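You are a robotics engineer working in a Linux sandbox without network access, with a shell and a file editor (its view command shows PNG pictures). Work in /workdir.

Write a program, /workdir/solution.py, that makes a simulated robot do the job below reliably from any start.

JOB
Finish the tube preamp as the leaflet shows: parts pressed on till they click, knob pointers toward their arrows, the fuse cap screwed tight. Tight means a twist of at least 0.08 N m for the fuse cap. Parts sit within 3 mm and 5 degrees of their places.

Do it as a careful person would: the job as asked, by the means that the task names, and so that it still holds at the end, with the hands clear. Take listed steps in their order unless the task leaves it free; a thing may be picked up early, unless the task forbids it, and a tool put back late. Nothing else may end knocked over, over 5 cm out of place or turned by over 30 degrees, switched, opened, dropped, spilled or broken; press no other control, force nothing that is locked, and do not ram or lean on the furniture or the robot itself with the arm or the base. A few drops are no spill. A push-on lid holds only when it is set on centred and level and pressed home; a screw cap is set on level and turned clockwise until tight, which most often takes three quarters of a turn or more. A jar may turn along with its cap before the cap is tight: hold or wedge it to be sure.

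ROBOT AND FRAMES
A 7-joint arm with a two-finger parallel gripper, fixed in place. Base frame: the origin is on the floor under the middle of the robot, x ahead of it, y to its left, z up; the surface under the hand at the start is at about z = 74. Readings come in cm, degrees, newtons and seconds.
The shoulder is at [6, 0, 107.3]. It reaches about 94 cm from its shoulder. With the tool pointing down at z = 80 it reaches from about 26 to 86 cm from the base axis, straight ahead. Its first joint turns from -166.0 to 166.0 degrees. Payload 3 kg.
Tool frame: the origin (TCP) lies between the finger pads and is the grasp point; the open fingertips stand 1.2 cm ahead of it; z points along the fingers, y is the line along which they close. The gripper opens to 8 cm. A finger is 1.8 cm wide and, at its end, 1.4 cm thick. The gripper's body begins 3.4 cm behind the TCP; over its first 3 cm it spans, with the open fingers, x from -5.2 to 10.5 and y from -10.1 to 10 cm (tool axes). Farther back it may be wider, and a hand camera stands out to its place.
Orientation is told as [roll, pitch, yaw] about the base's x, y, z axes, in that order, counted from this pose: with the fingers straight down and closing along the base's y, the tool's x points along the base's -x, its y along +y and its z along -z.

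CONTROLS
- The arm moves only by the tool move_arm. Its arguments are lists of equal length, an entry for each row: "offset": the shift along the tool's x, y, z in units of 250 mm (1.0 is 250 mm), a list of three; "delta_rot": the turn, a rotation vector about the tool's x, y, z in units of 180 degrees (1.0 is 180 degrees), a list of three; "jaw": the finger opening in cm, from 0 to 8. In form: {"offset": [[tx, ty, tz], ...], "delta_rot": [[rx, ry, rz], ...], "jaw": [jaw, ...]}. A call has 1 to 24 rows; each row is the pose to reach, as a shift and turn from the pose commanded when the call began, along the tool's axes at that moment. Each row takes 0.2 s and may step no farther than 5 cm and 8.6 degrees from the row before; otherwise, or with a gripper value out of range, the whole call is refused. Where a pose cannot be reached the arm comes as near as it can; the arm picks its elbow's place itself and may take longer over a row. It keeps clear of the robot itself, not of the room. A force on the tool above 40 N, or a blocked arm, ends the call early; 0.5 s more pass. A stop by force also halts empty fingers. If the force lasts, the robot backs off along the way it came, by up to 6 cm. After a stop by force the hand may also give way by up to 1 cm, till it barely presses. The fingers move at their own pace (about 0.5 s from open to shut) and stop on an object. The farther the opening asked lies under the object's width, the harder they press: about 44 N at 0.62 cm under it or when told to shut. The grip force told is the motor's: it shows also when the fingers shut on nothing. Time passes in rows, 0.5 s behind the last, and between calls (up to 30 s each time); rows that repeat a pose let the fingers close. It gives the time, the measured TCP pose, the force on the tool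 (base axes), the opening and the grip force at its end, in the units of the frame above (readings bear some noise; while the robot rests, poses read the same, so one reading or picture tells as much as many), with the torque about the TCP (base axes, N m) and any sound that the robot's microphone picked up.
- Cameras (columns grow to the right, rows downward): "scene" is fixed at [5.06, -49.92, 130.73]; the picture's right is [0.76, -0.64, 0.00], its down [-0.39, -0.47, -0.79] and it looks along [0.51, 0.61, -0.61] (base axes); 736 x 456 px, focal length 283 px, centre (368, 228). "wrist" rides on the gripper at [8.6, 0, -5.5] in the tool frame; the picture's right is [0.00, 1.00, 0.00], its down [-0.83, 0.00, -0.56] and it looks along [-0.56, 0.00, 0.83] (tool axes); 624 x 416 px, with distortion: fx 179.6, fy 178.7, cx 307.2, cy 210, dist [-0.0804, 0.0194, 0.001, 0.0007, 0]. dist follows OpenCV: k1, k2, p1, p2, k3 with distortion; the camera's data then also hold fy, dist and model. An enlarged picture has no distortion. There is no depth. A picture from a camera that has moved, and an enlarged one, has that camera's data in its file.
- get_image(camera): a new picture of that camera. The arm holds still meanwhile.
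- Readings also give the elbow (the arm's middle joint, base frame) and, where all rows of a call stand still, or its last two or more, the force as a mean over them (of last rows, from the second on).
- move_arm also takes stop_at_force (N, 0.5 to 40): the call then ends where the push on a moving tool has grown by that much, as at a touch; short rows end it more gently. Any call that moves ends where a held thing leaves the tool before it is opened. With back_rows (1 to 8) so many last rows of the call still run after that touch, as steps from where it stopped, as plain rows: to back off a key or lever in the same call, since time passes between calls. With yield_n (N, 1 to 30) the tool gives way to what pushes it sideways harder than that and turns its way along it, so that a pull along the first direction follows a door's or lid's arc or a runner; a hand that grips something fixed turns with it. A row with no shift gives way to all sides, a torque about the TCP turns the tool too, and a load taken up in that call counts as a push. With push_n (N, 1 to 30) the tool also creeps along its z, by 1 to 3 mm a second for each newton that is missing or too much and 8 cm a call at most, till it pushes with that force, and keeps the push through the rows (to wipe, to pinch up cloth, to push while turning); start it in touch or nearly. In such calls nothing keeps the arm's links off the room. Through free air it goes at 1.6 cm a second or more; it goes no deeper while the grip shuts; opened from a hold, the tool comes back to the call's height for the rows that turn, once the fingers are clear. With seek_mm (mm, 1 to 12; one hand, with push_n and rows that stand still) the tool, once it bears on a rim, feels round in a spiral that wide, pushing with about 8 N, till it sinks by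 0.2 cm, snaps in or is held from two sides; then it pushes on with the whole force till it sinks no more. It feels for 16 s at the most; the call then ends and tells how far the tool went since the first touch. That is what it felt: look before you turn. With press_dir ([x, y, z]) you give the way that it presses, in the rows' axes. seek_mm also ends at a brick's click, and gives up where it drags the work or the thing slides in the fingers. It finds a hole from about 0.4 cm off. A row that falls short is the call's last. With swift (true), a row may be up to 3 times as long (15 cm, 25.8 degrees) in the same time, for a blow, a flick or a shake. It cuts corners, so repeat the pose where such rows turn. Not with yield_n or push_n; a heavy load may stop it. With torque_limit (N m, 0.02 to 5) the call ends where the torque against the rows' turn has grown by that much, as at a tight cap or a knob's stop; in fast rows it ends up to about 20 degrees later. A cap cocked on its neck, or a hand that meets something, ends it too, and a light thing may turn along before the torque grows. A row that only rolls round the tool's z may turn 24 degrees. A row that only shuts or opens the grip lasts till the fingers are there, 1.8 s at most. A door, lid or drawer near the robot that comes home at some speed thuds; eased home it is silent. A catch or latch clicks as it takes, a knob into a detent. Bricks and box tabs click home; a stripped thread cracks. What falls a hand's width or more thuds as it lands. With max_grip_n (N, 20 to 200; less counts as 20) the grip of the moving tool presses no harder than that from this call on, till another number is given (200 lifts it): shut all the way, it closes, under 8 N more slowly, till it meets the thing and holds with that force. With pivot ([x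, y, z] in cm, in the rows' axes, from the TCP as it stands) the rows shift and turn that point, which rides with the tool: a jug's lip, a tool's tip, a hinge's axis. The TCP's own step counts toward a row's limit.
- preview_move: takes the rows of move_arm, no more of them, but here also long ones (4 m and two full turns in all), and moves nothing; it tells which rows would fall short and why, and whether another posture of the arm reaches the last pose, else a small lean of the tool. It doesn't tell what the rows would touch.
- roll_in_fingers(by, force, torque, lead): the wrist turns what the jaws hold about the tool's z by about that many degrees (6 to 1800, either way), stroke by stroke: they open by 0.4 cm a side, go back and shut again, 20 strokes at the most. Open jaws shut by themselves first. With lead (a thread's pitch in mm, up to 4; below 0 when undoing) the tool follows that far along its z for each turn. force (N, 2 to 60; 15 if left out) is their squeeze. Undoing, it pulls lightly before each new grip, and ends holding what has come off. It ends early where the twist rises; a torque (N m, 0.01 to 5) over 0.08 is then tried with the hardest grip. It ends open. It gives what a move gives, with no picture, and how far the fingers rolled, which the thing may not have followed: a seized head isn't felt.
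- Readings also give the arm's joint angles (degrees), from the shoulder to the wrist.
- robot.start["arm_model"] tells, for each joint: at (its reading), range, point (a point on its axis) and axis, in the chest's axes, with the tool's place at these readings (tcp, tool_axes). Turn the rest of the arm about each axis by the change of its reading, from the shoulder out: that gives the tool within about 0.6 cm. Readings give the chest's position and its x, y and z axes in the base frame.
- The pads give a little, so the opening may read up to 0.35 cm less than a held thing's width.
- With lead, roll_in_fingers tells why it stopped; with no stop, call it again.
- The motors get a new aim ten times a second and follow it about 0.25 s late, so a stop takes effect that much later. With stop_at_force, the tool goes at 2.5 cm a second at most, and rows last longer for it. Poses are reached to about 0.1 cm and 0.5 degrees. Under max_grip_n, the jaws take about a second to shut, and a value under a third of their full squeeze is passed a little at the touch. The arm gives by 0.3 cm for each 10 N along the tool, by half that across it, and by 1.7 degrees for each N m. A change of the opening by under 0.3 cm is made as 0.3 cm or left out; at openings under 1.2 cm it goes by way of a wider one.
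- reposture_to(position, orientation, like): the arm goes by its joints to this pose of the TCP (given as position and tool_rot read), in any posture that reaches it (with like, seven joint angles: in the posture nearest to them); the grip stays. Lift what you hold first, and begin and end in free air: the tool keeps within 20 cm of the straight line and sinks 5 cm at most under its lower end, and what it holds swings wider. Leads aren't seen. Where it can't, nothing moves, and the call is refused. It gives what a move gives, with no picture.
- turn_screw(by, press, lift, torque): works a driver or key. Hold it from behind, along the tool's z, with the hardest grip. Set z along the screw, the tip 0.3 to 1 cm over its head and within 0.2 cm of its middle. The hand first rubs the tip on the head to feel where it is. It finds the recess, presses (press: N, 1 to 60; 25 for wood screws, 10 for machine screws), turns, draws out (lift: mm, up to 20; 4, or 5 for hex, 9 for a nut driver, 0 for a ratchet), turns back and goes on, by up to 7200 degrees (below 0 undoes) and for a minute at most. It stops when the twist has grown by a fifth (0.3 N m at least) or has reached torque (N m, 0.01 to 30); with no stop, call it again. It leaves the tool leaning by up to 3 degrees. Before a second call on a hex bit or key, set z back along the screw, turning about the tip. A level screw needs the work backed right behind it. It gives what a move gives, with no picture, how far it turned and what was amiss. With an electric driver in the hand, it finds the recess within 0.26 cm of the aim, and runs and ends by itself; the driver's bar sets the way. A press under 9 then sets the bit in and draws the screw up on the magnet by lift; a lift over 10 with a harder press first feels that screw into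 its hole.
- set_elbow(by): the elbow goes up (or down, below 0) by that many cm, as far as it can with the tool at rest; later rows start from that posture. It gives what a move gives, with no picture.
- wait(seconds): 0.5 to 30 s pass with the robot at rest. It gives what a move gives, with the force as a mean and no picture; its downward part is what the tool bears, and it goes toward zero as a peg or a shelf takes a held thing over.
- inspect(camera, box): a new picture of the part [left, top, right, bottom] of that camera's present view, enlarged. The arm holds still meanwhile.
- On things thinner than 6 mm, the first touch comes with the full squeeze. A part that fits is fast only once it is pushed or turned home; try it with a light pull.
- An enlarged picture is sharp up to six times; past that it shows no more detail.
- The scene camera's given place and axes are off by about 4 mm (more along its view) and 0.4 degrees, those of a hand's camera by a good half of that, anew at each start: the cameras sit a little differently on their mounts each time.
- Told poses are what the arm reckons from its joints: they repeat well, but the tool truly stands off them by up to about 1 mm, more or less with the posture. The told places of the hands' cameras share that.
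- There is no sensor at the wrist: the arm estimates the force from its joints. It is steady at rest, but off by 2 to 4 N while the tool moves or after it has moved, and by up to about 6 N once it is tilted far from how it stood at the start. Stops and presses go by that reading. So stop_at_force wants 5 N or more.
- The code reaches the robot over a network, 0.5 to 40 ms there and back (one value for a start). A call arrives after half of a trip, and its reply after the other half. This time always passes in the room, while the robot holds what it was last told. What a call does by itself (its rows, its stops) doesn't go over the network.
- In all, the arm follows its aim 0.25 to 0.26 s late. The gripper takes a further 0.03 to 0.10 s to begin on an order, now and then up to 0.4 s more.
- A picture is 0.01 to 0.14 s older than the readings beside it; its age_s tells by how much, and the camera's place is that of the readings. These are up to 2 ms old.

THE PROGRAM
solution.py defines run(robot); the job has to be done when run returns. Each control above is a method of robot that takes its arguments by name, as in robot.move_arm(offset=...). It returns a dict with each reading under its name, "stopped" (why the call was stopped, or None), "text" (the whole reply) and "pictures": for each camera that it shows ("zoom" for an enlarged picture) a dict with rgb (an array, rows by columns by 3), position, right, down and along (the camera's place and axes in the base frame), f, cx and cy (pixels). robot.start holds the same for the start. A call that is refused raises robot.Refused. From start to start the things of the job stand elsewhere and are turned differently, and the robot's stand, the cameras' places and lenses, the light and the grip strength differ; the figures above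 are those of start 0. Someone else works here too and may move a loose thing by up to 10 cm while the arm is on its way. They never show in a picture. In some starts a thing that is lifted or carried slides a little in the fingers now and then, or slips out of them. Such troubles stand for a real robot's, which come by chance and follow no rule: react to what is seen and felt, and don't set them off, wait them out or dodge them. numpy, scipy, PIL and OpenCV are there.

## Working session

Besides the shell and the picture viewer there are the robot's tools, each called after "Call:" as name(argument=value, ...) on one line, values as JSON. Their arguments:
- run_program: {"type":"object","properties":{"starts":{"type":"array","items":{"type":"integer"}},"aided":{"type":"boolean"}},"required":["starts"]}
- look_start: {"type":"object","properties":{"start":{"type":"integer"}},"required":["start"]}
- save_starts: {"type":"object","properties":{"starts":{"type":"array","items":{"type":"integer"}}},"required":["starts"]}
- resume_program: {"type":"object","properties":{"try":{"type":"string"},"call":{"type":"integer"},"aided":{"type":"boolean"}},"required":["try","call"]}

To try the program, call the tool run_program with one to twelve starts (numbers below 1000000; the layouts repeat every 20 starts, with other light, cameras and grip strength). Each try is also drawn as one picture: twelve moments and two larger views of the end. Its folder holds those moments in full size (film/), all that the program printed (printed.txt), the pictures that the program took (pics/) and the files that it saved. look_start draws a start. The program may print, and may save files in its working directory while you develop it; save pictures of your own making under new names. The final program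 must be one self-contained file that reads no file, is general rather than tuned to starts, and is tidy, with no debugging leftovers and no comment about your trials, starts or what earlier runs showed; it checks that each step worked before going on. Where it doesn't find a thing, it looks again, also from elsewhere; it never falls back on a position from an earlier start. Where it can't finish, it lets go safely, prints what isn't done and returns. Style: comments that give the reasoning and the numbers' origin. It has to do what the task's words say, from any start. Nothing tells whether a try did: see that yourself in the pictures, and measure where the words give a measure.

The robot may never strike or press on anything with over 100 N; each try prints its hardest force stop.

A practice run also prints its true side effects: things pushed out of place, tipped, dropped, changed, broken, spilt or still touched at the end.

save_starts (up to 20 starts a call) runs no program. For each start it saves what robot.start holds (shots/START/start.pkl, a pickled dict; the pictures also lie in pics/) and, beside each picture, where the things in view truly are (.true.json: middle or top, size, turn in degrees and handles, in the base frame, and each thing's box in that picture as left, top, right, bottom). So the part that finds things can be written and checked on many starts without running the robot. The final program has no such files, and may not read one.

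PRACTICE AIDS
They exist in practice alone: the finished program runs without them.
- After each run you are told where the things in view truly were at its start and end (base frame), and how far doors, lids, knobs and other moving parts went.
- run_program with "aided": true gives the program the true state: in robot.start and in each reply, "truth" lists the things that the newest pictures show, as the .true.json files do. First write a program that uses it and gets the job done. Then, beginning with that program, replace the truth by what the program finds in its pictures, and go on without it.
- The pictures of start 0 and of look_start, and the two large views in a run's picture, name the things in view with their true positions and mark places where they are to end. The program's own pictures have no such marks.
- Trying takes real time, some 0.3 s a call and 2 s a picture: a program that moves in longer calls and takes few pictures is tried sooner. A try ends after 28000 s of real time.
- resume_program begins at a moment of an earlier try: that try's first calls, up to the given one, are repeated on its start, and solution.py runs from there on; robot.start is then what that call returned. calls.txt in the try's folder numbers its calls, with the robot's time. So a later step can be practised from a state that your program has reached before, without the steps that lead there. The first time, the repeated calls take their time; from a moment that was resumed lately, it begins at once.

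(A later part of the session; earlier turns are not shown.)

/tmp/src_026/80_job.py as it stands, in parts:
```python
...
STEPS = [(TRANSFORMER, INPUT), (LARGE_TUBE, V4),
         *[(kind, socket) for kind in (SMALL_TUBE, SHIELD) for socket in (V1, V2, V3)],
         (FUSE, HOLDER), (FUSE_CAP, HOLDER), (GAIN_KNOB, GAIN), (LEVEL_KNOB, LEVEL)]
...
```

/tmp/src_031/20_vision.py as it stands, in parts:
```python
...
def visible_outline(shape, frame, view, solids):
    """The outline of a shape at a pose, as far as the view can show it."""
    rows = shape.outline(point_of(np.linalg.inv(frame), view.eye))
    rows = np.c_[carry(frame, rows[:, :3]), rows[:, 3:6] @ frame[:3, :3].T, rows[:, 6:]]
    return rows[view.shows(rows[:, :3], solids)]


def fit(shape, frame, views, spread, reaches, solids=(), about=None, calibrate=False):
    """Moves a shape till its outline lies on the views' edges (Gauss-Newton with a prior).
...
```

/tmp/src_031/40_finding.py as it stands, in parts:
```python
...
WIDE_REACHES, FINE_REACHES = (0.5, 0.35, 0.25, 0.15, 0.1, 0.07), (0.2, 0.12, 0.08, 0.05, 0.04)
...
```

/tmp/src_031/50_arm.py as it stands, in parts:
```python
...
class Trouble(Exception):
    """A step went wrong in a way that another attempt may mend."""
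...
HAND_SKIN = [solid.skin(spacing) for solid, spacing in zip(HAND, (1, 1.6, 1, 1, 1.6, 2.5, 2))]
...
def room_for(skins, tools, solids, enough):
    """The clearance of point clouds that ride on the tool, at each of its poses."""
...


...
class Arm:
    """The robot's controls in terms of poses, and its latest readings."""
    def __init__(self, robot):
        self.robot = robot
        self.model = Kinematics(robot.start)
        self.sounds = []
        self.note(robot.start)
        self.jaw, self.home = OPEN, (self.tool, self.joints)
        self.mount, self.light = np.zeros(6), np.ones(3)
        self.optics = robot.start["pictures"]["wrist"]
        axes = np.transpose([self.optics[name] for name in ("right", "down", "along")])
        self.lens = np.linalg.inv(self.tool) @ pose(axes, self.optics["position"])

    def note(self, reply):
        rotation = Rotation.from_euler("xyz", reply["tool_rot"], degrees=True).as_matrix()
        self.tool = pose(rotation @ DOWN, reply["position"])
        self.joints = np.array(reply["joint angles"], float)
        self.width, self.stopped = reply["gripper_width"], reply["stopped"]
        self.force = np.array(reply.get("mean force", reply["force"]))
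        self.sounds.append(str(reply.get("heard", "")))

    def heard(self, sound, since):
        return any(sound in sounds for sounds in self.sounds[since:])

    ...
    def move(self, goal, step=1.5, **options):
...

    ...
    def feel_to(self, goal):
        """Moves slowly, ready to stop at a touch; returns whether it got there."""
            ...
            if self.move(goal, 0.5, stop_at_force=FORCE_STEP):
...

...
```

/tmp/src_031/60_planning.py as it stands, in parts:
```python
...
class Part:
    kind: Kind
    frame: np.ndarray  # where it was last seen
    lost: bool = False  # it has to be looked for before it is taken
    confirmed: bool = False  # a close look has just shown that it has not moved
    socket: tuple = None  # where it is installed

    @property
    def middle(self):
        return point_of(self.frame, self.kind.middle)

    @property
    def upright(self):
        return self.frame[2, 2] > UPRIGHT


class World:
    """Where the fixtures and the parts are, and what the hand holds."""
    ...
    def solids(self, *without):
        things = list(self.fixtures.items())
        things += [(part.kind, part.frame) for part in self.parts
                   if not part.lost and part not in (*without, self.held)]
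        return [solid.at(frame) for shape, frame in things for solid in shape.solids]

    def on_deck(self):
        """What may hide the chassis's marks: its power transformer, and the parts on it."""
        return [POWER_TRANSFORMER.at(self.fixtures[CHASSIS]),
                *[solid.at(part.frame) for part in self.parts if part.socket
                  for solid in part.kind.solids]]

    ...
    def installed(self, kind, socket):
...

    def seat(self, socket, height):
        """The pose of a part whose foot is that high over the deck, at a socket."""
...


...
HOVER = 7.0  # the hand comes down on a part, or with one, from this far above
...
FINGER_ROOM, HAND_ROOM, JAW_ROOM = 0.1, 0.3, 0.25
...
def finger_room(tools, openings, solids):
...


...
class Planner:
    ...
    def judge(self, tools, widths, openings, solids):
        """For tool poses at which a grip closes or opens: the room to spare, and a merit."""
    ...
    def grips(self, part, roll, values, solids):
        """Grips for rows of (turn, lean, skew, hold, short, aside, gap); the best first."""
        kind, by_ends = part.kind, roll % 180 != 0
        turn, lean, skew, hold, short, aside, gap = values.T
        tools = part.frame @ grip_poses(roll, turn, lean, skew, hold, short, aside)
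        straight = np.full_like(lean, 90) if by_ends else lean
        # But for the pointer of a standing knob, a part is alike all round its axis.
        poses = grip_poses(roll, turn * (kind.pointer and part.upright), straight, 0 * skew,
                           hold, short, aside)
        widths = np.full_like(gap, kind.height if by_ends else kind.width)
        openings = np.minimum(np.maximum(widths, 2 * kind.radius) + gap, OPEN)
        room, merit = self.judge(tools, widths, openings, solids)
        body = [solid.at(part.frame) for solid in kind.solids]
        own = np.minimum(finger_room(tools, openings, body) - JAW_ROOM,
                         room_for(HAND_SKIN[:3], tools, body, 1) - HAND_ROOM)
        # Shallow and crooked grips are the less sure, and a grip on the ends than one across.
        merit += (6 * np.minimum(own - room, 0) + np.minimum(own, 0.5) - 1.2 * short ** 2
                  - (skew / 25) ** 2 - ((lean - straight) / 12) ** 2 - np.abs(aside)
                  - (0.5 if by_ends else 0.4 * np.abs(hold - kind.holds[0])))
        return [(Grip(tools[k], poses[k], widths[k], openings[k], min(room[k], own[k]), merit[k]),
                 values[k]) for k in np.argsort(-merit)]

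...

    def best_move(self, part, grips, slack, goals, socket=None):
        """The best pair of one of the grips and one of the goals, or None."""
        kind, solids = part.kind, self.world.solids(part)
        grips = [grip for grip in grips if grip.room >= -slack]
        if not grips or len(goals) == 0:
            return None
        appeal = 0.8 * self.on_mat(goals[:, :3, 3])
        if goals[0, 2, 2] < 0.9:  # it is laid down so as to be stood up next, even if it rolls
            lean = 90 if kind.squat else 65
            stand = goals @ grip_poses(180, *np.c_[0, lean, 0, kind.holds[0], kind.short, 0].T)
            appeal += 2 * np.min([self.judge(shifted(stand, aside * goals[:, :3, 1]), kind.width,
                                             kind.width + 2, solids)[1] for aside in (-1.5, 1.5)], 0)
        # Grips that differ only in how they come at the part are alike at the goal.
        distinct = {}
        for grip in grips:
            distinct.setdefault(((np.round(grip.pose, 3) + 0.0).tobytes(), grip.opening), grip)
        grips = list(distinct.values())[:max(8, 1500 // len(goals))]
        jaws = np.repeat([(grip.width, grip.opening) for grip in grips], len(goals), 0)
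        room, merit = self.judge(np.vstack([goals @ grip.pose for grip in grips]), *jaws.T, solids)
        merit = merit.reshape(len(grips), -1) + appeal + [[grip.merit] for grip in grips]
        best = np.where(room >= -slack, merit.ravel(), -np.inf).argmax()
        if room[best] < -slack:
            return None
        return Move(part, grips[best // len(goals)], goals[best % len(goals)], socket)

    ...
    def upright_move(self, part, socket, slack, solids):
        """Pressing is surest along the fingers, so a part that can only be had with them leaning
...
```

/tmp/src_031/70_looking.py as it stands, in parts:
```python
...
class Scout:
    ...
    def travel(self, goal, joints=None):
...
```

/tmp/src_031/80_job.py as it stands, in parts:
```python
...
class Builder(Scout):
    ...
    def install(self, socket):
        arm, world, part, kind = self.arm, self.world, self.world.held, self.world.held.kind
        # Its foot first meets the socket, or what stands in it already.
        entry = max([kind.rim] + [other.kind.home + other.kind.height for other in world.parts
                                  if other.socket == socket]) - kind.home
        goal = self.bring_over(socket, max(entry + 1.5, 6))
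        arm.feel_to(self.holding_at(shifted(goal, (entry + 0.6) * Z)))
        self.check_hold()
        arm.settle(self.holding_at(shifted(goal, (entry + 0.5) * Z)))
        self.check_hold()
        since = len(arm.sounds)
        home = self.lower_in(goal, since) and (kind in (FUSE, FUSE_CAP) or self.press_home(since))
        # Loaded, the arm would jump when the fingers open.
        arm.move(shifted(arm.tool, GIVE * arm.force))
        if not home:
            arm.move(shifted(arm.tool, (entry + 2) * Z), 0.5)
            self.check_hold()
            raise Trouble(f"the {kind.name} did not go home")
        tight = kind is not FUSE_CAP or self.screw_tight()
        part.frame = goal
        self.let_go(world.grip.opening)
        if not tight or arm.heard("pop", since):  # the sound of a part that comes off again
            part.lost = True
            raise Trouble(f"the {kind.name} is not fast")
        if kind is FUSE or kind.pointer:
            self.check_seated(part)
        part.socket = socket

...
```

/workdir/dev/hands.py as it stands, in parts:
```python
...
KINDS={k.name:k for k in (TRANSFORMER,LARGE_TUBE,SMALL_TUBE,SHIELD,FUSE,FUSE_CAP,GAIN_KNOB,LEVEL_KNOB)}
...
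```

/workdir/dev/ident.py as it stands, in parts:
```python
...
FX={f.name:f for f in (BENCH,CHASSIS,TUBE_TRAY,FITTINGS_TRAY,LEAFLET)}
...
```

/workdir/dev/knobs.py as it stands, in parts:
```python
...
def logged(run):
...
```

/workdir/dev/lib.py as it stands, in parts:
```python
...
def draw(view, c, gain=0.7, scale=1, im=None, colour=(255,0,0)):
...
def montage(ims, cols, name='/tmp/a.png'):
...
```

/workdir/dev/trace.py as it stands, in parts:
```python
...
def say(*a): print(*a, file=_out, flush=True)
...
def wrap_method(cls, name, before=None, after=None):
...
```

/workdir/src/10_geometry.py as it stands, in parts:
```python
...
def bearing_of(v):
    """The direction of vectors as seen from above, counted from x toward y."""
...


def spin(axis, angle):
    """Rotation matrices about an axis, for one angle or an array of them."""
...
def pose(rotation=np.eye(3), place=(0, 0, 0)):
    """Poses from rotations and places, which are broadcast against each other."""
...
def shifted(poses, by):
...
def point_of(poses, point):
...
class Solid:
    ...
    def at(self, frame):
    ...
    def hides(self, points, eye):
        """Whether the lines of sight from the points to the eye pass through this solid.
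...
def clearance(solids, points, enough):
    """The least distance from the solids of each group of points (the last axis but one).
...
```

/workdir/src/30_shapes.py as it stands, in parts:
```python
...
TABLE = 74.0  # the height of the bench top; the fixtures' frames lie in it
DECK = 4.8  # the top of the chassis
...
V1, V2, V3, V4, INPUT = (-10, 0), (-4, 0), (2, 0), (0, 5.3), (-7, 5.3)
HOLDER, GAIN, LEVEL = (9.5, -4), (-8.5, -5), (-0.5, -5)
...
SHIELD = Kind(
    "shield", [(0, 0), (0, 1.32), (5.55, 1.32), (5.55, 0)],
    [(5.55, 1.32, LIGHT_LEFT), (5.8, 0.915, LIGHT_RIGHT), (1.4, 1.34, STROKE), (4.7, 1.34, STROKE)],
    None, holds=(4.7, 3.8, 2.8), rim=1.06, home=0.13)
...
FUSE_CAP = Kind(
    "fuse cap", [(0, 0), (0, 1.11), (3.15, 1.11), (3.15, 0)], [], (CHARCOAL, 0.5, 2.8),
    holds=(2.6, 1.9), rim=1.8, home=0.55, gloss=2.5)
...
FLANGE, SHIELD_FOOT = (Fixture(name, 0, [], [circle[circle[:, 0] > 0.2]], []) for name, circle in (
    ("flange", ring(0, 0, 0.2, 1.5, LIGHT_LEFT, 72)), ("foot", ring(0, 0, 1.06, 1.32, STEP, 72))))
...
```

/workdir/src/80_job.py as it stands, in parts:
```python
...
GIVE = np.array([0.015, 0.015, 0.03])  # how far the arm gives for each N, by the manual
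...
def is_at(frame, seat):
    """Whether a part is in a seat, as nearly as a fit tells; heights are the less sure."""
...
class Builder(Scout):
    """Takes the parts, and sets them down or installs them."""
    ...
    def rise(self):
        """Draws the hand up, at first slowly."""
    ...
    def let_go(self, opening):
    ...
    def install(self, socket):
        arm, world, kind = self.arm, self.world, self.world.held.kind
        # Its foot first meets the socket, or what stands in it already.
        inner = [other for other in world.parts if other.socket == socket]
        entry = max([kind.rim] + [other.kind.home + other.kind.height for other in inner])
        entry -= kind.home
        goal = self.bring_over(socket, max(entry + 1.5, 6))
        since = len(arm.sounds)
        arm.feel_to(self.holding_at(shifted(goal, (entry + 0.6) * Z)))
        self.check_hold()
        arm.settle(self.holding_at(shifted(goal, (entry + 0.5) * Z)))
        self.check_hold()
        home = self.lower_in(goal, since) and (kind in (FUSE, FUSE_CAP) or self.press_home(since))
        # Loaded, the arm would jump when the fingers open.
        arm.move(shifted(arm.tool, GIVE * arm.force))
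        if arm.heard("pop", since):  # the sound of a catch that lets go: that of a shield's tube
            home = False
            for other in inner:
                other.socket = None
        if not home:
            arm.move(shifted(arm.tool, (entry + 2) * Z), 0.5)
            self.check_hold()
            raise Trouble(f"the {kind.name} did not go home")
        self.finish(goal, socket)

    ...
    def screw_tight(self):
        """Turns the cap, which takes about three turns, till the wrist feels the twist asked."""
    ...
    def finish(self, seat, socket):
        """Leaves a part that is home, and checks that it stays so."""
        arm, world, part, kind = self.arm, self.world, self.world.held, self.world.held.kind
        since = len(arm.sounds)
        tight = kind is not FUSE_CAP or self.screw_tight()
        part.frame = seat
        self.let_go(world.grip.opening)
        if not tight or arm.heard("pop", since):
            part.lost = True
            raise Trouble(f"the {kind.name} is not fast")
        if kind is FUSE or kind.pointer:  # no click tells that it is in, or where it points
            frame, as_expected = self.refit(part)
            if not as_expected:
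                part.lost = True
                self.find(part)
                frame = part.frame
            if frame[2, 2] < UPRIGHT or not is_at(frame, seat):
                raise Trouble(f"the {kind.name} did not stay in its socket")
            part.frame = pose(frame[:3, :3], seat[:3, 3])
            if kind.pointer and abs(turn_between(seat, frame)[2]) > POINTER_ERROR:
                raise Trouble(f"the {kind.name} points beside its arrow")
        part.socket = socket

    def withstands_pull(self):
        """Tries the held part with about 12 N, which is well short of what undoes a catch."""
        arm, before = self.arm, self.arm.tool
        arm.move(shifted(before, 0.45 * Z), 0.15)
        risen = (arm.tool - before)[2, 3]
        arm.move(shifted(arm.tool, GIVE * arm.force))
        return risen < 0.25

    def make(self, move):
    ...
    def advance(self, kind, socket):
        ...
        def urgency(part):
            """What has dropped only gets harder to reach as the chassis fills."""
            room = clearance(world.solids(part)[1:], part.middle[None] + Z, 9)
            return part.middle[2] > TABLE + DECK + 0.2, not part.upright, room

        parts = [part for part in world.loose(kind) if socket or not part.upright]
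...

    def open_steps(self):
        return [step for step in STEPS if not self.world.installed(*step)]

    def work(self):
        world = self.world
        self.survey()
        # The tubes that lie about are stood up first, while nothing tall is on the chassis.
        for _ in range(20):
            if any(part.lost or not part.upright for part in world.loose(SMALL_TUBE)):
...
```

```bash
cd /workdir; cat dev/ident.py | head -30; cat > /tmp/c1.py <<'E'
exec(open('/workdir/dev/ident.py').read())
L,pics,view=logged('034_start42')
ims=[]
for n in sorted(pics):
    p=pics[n]
    held=[q for q in p['parts'] if q[4]]
    if held and held[0][0]=='shield' and p['tool'][2,3]<85:
        v=view(n); W=World(); W.fixtures={FX[a]:F for a,F in L['fixtures'].items()}
        W.parts=[Part(KINDS[a],F,lost,False,s) for a,F,lost,s,h in p['parts']]
        socket=p['point']-Z
        facing = pose(spin(Z, bearing_of(v.eye - socket)), socket)
        im=None; out=[]
        for arc in (FLANGE,SHIELD_FOOT):
            F,s=fit(arc, facing, [v], (0.2, 0.2, *[0.01] * 4), FINE_REACHES, W.on_deck())
            rows=visible_outline(arc,F,v,W.on_deck()); out.append((s,len(rows),F[:2,3]-socket[:2]))
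            im=draw(v,rows,im=im)
        print(n,out); ims.append(cv2.resize(im,(552,368)))
montage(ims,3)
E
OMP_NUM_THREADS=1 python3 /tmp/c1.py
```

```text
# examine() cases of logged runs, for offline tuning of identify
exec(open('/workdir/dev/hands.py').read().split("if __name__")[0])
import re
FX={f.name:f for f in (BENCH,CHASSIS,TUBE_TRAY,FITTINGS_TRAY,LEAFLET)}
def cases(run):
    L,pics,view=logged(run); lines=open(f'/workdir/runs/{run}/trace.txt').read().split('\n'); prev=None
    for i,l in enumerate(lines):
        m=re.match(r'\[c\d+ p(\d+) t\d+\]\s+examine (.*?) \[',l)
        if not m: continue
        n=int(m[1]); K=KINDS[m[2]]; k=int(lines[i-1].split()[2]); ns=list(range(n-k+1,n+1))
        r=pics[ns[0]]
        if 'point' not in r: continue
        w=World(); w.fixtures={FX[a]:F for a,F in L['fixtures'].items()}
        w.parts=[Part(KINDS[a],F,lost,False,so) for a,F,lost,so,held in r['parts']]
        part=next((p for p in w.parts if p.kind is K and p.lost),None)
        if part is None: continue
        T=[t for q in ns for t in pics[q]['truth'] if t['name']==NAMES.get(K.name,K.name)]
        t=min(T,key=lambda t:length(np.array(t['centre'])-r['point'])) if T else None
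        yield dict(run=run,ns=ns,K=K,w=w,part=part,point=r['point'],t=t,view=view,old=lines[i-1].strip())
class S0(Scout):
    def __init__(s,w): s.world=w
67 [(np.float64(0.9340353659968552), 33, array([-0.04, -0.02])), (np.float64(0.7812981876175413), 33, array([0.03, 0.14]))]
79 [(np.float64(0.07805838598961437), 2, array([-0.02,  0.01])), (np.float64(0.07491725569744818), 3, array([0.01, 0.04]))]
80 [(np.float64(0.1518706085563936), 4, array([-0.03, -0.01])), (np.float64(0.19709171535746517), 6, array([0.05, 0.03]))]
81 [(np.float64(0.22933905708266789), 6, array([-0.06, -0.04])), (np.float64(0.2687751178437837), 9, array([ 0.07, -0.25]))]
85 [(0.0, 0, array([0., 0.])), (0.0, 0, array([0., 0.]))]
```

View /tmp/a.png

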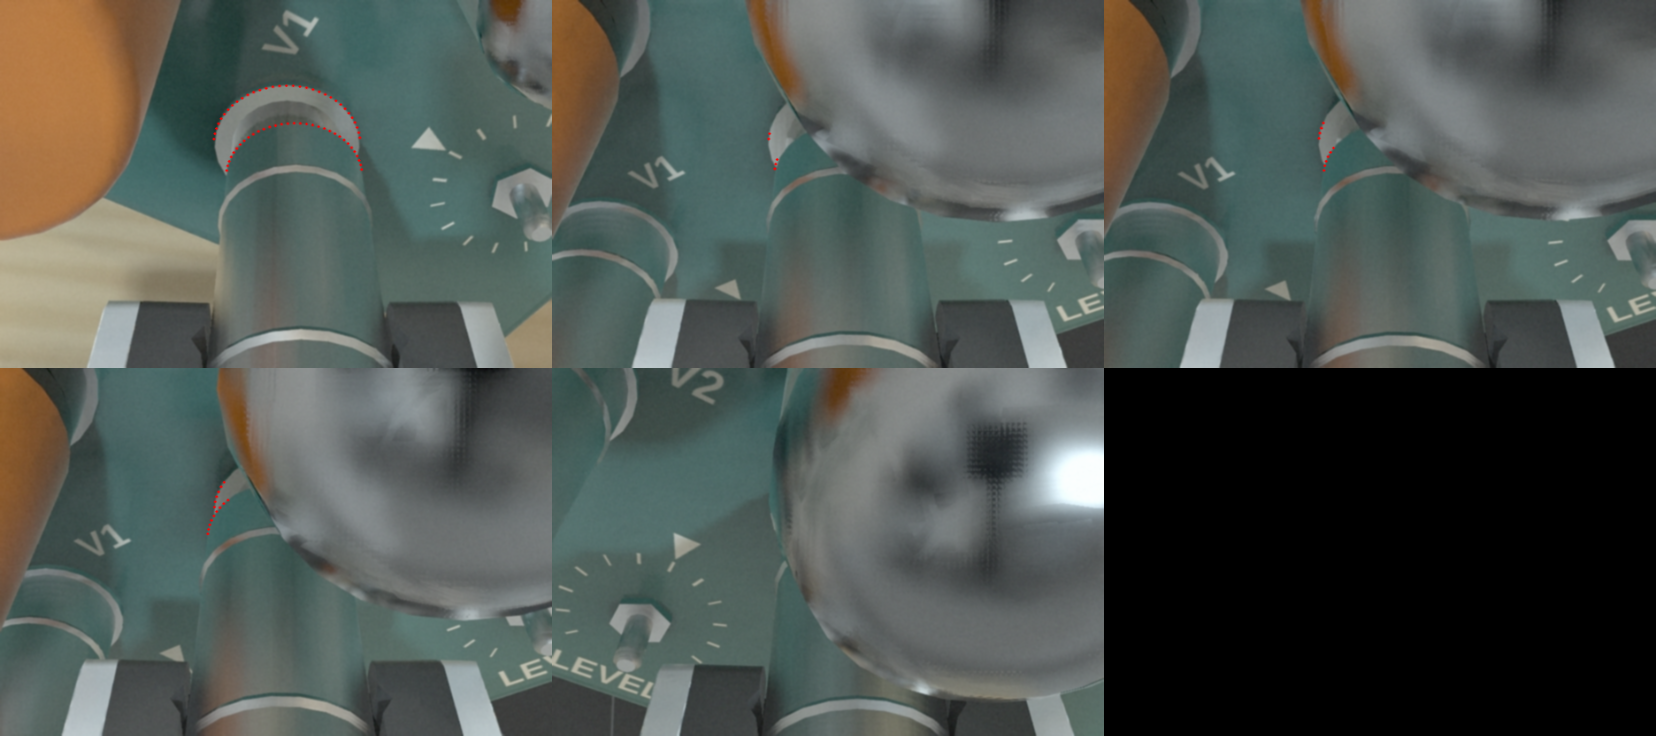

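```bash
cd /workdir; cp -r src /tmp/src_034; python3 - <<'E'
import re
def sub(f, a, b):
    s=open(f).read(); assert s.count(a)==1, (f, a, s.count(a)); open(f,'w').write(s.replace(a,b))
P='src/60_planning.py'; J='src/80_job.py'; A='src/50_arm.py'
sub(P,'''    def best_move(self, part, grips''','''    def unseen(self, tools, sockets):
        """The share of each socket's near side that is hidden from the camera at a tool pose."""
        eyes, solids = point_of(tools, self.arm.lens[:3, 3]), self.world.on_deck()
        sides = sockets + 1.5 * spin(Z, bearing_of(eyes - sockets) + [[-60], [0], [60]]) @ X
        return np.any([[solid.hides(side, eyes) for side in sides] for solid in solids], 0).mean(0)

    def best_move(self, part, grips''')
sub(P,'''        room, merit = self.judge(np.vstack([goals @ grip.pose for grip in grips]), *jaws.T, solids)
''','''        tools = np.vstack([goals @ grip.pose for grip in grips])
        room, merit = self.judge(tools, *jaws.T, solids)
        if kind is SHIELD:  # it may have to be centred by sight
            merit -= 1.5 * self.unseen(tools, np.tile(goals[:, :3, 3], (len(grips), 1)))
''')
sub(A,'''        self.sounds = []
''','''        self.sounds = []
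        self.pops = []  # the tool's pose and opening whenever a catch was heard to let go
''')
sub(A,'''        self.sounds.append(str(reply.get("heard", "")))
''','''        self.sounds.append(str(reply.get("heard", "")))
        if "pop" in self.sounds[-1]:
            self.pops.append((self.tool, self.width))
''')
sub(J,'''        inner = [other for other in world.parts if other.socket == socket]
        entry = max([kind.rim] + [other.kind.home + other.kind.height for other in inner])
        entry -= kind.home
''','''        entry = max([kind.rim] + [other.kind.home + other.kind.height for other in world.parts
                                  if other.socket == socket]) - kind.home
''')
sub(J,'''        if arm.heard("pop", since):  # the sound of a catch that lets go: that of a shield's tube
            home = False
            for other in inner:
                other.socket = None
        if not home:
''','''        if not home or arm.heard("pop", since):
''')
sub(J,'''        since = len(arm.sounds)
        tight = kind is not FUSE_CAP or self.screw_tight()
        part.frame = seat
        self.let_go(world.grip.opening)
        if not tight or arm.heard("pop", since):
            part.lost = True
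            raise Trouble(f"the {kind.name} is not fast")
''','''        tight = kind is not FUSE_CAP or self.screw_tight()
        part.frame = seat
        self.let_go(min(world.grip.opening, world.grip.width + 1.4))  # its neighbours are close
        if not tight:
            part.lost = True
            raise Trouble(f"the {kind.name} does not get tight")
''')
sub(J,'''        arm, world, part, kind = self.arm, self.world, self.world.held, self.world.held.kind
        tight''','''        world, part, kind = self.world, self.world.held, self.world.held.kind
        tight''')
sub(J,'''        """Tries the held part with about 12 N, which is well short of what undoes a catch."""
        arm, before = self.arm, self.arm.tool
        arm.move(shifted(before, 0.45 * Z), 0.15)
        risen = (arm.tool - before)[2, 3]
        arm.move(shifted(arm.tool, GIVE * arm.force))
        return risen < 0.25
''','''        """Tries the held part with about 8 N; the weakest catch, a shield's, bears 12."""
        arm, before = self.arm, self.arm.tool
        arm.move(shifted(before, 0.3 * Z), 0.15)
        risen = (arm.tool - before)[2, 3]
        arm.move(shifted(arm.tool, GIVE * arm.force))
        return risen < 0.15
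''')
sub(J,'''            """What has dropped only gets harder to reach as the chassis fills."""
            room = clearance(world.solids(part)[1:], part.middle[None] + Z, 9)
            return part.middle[2] > TABLE + DECK + 0.2, not part.upright, room
''','''            """A part keeps to the socket that it stands in. What has dropped only gets harder
            to reach as the chassis fills."""
            seated = sum(1 if at == socket else -1 for other, at in STEPS
                         if other is kind and is_at(part.frame, world.seat(at, kind.home)))
            room = clearance(world.solids(part)[1:], part.middle[None] + Z, 9)
            return seated, part.middle[2] > TABLE + DECK + 0.2, not part.upright, room
''')
sub(J,'''    def open_steps(self):
        return''','''    def open_steps(self):
        """The steps still to do, with those of any part that was by the fingers at a pop."""
        while self.arm.pops:
            tool, opening = self.arm.pops.pop()
            for part in self.world.parts:
                if finger_room(tool[None], opening, part.solids) < 0.9:
                    part.socket = None
        return''')
sub(P,'''    @property
    def upright(self):''','''    @property
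    def solids(self):
        return [solid.at(self.frame) for solid in self.kind.solids]

    @property
    def upright(self):''')
sub(P,'''        things = list(self.fixtures.items())
        things += [(part.kind, part.frame) for part in self.parts
                   if not part.lost and part not in (*without, self.held)]
        return [solid.at(frame) for shape, frame in things for solid in shape.solids]
''','''        """All that is known to be about, the bench top first; not what the hand holds."""
        parts = [part for part in self.parts if not part.lost and part not in (*without, self.held)]
        return ([solid.at(frame) for shape, frame in self.fixtures.items() for solid in shape.solids]
                + [solid for part in parts for solid in part.solids])
''')
sub(P,'''                *[solid.at(part.frame) for part in self.parts if part.socket
                  for solid in part.kind.solids]]''','''                *[solid for part in self.parts if part.socket for solid in part.solids]]''')
sub(P,'''        body = [solid.at(part.frame) for solid in kind.solids]
        own = np.minimum(finger_room(tools, openings, body) - JAW_ROOM,
                         room_for(HAND_SKIN[:3], tools, body, 1) - HAND_ROOM)''','''        own = np.minimum(finger_room(tools, openings, part.solids) - JAW_ROOM,
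                         room_for(HAND_SKIN[:3], tools, part.solids, 1) - HAND_ROOM)''')
E
cat > dev/exp_nudge.py <<'E'
# ---- development only: spoils the aim on purpose, and pushes a neighbour
_N = {'shields': 0, 'seen': set(), 'dice': np.random.default_rng(5)}
def _spoil(s, goal, socket, height):
    w = s.world; k = w.held.kind
    if k is SHIELD:
        _N['shields'] += 1; d = {1: 0.16, 2: 0.36, 3: 0.16, 4: 0.16, 5: 0.16, 6: 0.16}.get(_N['shields'], 0)
        w.in_hand = shifted(w.in_hand, d * spin(Z, _N['dice'].uniform(0, 360) + s.arm.joints[6] * 7) @ X); say('   SPOIL', d)
wrap_method(Builder, 'bring_over', None, _spoil)
def _bump(s, r, seat, socket):
    # after the gain knob: the side of a finger pushes the V3 shield till something pops
    if socket == GAIN and 'bump' not in _N['seen']:
        _N['seen'].add('bump'); w, arm = s.world, s.arm; sh = w.installed(SHIELD, V3)
        mv = s.planner.upright_move(sh, V3, 0.3, w.solids(sh)); arm.jaw = 4.0; T = mv.grip.taking
        s.travel(shifted(T, HOVER * Z)); arm.feel_to(T)
        for k in range(14):
            arm.move(shifted(arm.tool, 0.1 * T[:3, 1]) if k else shifted(T, 0.6 * T[:3, 1])); say('   BUMP', arm.tool[:3, 3] - T[:3, 3], arm.force, arm.sounds[-1])
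            if len(arm.pops): break
        arm.move(T); arm.move(T); s.rise()
wrap_method(Builder, 'finish', None, _bump)
_os = Builder.open_steps
def _steps(s):
    n = len(s.arm.pops); r = _os(s)
    if n: say('   POPS', n, [(k.name, at) for k, at in r])
    return r
Builder.open_steps = _steps
E
python3 dev/build.py dev/trace.py dev/exp_nudge.py
OMP_NUM_THREADS=1 timeout 500 python3 dev/test_plan.py 2>&1 | tail -22
```

```text
2249 lines
1 33s layE stand layE stand sh:stand10 layE stand . . . . seat0(0.00) . . . . . . .
25 41s lay stand sh:stand10 sh:stand10 layE stand layE(-0.04) stand . . . . seat0(0.00) . . sh:seat15 . . . .
27 11s layE stand lay stand . . . seat0(0.00) . . . . . . . .
28 29s layE stand layE stand sh:stand10 layE stand . la:seat8 . . . . . . . . . .
20 18s lay stand lay stand lay stand . . . . . . . . . . . le:seat15(0.00)
22 12s layE stand layE stand stand . . . seat0(0.00) . . . . . . . .
23 17s lay stand sh:stand10 layE stand . . seat0(0.00) . . . . . . . . .
24 22s layE stand layE stand layE stand . . seat0(0.00) seat0(0.00) . . . . . . . .
26 23s lay stand lay stand sh:stand10 layE stand . . seat0(0.00) . . . . . . . . .
29 14s layE stand layE stand layE stand . . seat0(0.00) . seat0(0.00) . . . . . . .
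30 26s lay stand layE stand sh:stand10 layE(-0.06) stand . . . seat0(0.00) . . . . . . . .
31 41s sh:stand10 sh:stand10 lay stand lay stand sh:stand10 lay stand . . . . . . . . . . . .
32 31s layE stand lay stand sh:stand10 layE stand . . seat0(0.00) . . . . . . . . .
33 21s lay stand lay stand sh:stand20 lay stand . . . . seat0(0.00) . . . . . . .
35 33s layE stand layE stand layE stand . la:seat8 seat8 . . sh:seat8 sh:seat8 sh:stand30 . . . ga:seat8 .
36 17s lay stand lay stand layE(0.03) stand . . seat0(0.00) seat0(0.05) . . . . . . . .
37 20s layE stand sh:stand10 lay stand layE stand . . . . seat0(0.00) . . . . . . .
38 33s layE stand sh:stand10 layE stand layE stand . . seat0(0.00) seat0(0.00) . . . . . . . .
```

```bash
cd /workdir; cat dev/test_plan.py
```

```text
exec(open('/workdir/dev/lib.py').read())
import multiprocessing as mp
GT=pickle.load(open('/workdir/dev/gt2.pkl','rb'))
class R: pass
def setup(s):
    S=survey2(s,('none',)); w=S['world']; r=R(); r.start=data.start(s%20); arm=Arm(r)
    w.fixtures[BENCH]=w.fixtures[TUBE_TRAY]@pose(place=(0,-25,0)); w.parts+=[Part(SMALL_TUBE,at_rest(SMALL_TUBE,F,w.solids())) for F in GT[s]]
    T=w.fixtures[FITTINGS_TRAY]
    for K,at in ((TRANSFORMER,(7.5,3.2,.8)),(LARGE_TUBE,(7.5,-3.4,.8)),(GAIN_KNOB,(0,3.2,.5)),(LEVEL_KNOB,(-7,3.2,.5)),(FUSE_CAP,(-1,-3.4,.5)),(FUSE,(-8.5,-3.4,.5))):
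        w.parts.append(Part(K,T@pose(spin(Z,-90),at)))
    return w,Planner(arm,w)
SOCK={TRANSFORMER:[INPUT],LARGE_TUBE:[V4],SMALL_TUBE:[V1,V2,V3],SHIELD:[V1,V2,V3],FUSE:[HOLDER],FUSE_CAP:[HOLDER],GAIN_KNOB:[GAIN],LEVEL_KNOB:[LEVEL]}
def desc(m):
    g=m.grip; what='seat' if m.socket else 'stand' if m.goal[2,2]>.99 else 'lay'
    return '%s%s%s%s'%('' if m.part.kind is SMALL_TUBE else m.part.kind.name[:2]+':',what,'E' if g.width>4 else '%.0f'%g.lean if g.lean<45 else '','(%.2f)'%g.room if g.room<.05 else '') if not(what=='seat' and g.lean<1 and g.room>.05) else '.'
def apply(w,m):
    m.part.frame=m.goal if m.socket else at_rest(m.part.kind,m.goal,w.solids(m.part)); m.part.socket=m.socket
def job(s):
    w,P=setup(s); out=[]; t=time.time()
    for n in range(16):
        L=[p for p in w.loose(SMALL_TUBE) if not p.upright]
        if not L: break
        L.sort(key=lambda p:-clearance(w.solids(p)[1:],p.middle[None,None]+Z,9)[0])
        for p in L:
            m=P.next_move(p,None)
            if m: break
        if m is None: out.append('STUCK'); break
        out.append(desc(m)); apply(w,m)
    for K,socks in SOCK.items():
        for so in socks:
            for n in range(4):
                L=w.loose(K); m=P.next_move(L[0],so)
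                if m is None: out.append('STUCK '+K.name); L[0].socket=so; break
                out.append(desc(m)); apply(w,m)
                if m.socket: break
    return s,out,time.time()-t
if __name__=='__main__':
  cv2.setNumThreads(1)
  with mp.Pool(2) as pl:
    for s,o,t in pl.imap(job,[int(a) for a in sys.argv[1:]] or list(RUNS2)): print(s,'%.0fs'%t,' '.join(o),flush=True)
```

Call:
run_program(starts=[42,47], aided=true)

```text
start 42: the program ran to its end; ended at 1257 s after 833 calls; force stops 0; side effects: none; picture: runs/035_start42/film.png
truly, at the start (base frame, cm): preamp chassis middle [55.7, 15.6, 78.9], turned 162.0 degrees; small tube middle [59.1, 27.8, 75.1], turned -121.0 degrees; small tube middle [77.1, 44.5, 76.0], turned 2.0 degrees; small tube middle [70.2, 52.9, 75.0], turned 119.0 degrees; tube shield middle [56.5, 39.8, 77.2], turned -90.0 degrees; tube shield middle [63.5, 39.8, 77.2], turned -90.0 degrees; tube shield middle [70.5, 39.8, 77.2], turned -90.0 degrees; large tube middle [70.1, -10.5, 78.9], turned -92.0 degrees; plug-in transformer middle [70.3, -3.9, 77.9], turned -92.0 degrees; gain knob middle [62.8, -3.6, 75.5], turned -92.0 degrees; level knob middle [55.8, -3.4, 75.5], turned -92.0 degrees; fuse cap middle [61.6, -10.2, 76.1], turned -92.0 degrees; fittings tray middle [62.7, -6.8, 74.9], turned -92.0 degrees
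truly, at the end (base frame, cm): preamp chassis middle [55.7, 15.6, 78.9], turned 162.0 degrees; small tube middle [53.8, 16.2, 81.8], turned 23.0 degrees; small tube middle [59.5, 14.4, 81.8], turned -17.0 degrees; small tube middle [65.3, 12.6, 81.8], turned 159.0 degrees; tube shield middle [59.5, 14.4, 81.7], turned 7.0 degrees; tube shield middle [53.8, 16.2, 81.7], turned -163.0 degrees; tube shield middle [65.2, 12.5, 81.7], turned -78.0 degrees; large tube middle [54.1, 10.4, 83.2], turned -33.0 degrees; plug-in transformer middle [60.8, 8.5, 82.2], turned -42.0 degrees; gain knob middle [65.3, 17.8, 80.0], turned 163.0 degrees; level knob middle [57.7, 20.2, 80.0], turned 163.0 degrees; fuse cap middle [47.9, 22.3, 80.9], turned -140.0 degrees; tube tray middle [64.0, 43.0, 74.9], turned -90.0 degrees; fittings tray middle [62.7, -6.8, 74.9], turned -92.0 degrees; preamp leaflet middle [91.6, 17.2, 87.3], turned -90.0 degrees; yellow plug middle [83.7, 45.0, 75.1], turned -90.0 degrees
Trying again: the shield did not go home.
Trying again: the shield did not go home.
The preamp is finished.

start 47: the program ran to its end; ended at 1075 s after 705 calls; force stops 0; side effects: none; picture: runs/035_start47/film.png
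truly, at the start (base frame, cm): preamp chassis middle [66.3, 17.9, 78.9], turned -1.0 degrees; fuse middle [54.5, -10.1, 76.1], turned -91.0 degrees; small tube middle [56.5, 46.5, 77.8], turned -90.0 degrees; small tube middle [75.7, 37.4, 76.0], turned 101.0 degrees; small tube middle [65.4, 57.9, 75.1], turned 101.0 degrees; tube shield middle [56.5, 39.8, 77.2], turned -90.0 degrees; tube shield middle [63.5, 39.8, 77.2], turned -90.0 degrees; tube shield middle [70.5, 39.8, 77.2], turned -90.0 degrees; large tube middle [70.4, -10.4, 78.9], turned -91.0 degrees; plug-in transformer middle [70.6, -3.8, 77.9], turned -91.0 degrees; gain knob middle [63.1, -3.7, 75.5], turned -91.0 degrees; level knob middle [56.1, -3.5, 75.5], turned -91.0 degrees; fuse cap middle [62.0, -10.3, 76.1], turned -91.0 degrees; tube tray middle [64.0, 43.0, 74.9], turned -90.0 degrees
truly, at the end (base frame, cm): preamp chassis middle [66.2, 17.8, 78.9], turned -1.0 degrees; small tube middle [68.2, 17.8, 81.8], turned 49.0 degrees; small tube middle [56.2, 18.0, 81.8], turned -71.0 degrees; small tube middle [62.2, 17.9, 81.8], turned -2.0 degrees; tube shield middle [56.2, 18.0, 81.7], turned -81.0 degrees; tube shield middle [62.2, 17.9, 81.7], turned 14.0 degrees; tube shield middle [68.2, 17.8, 81.7], turned 104.0 degrees; large tube middle [66.3, 23.2, 83.2], turned -176.0 degrees; plug-in transformer middle [59.3, 23.2, 82.2], turned 164.0 degrees; gain knob middle [57.6, 13.0, 80.0], turned -1.0 degrees; level knob middle [65.6, 12.8, 80.0], turned -1.0 degrees; fuse cap middle [75.6, 13.6, 80.9], turned -113.0 degrees; fittings tray middle [63.0, -6.9, 74.9], turned -91.0 degrees; preamp leaflet middle [92.3, 18.8, 87.3], turned -92.0 degrees; tube tray middle [64.0,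 43.0, 74.9], turned -90.0 degrees; green patch lead middle [93.4, -10.0, 74.8]
Trying again: the shield did not go home.
The preamp is finished.
```

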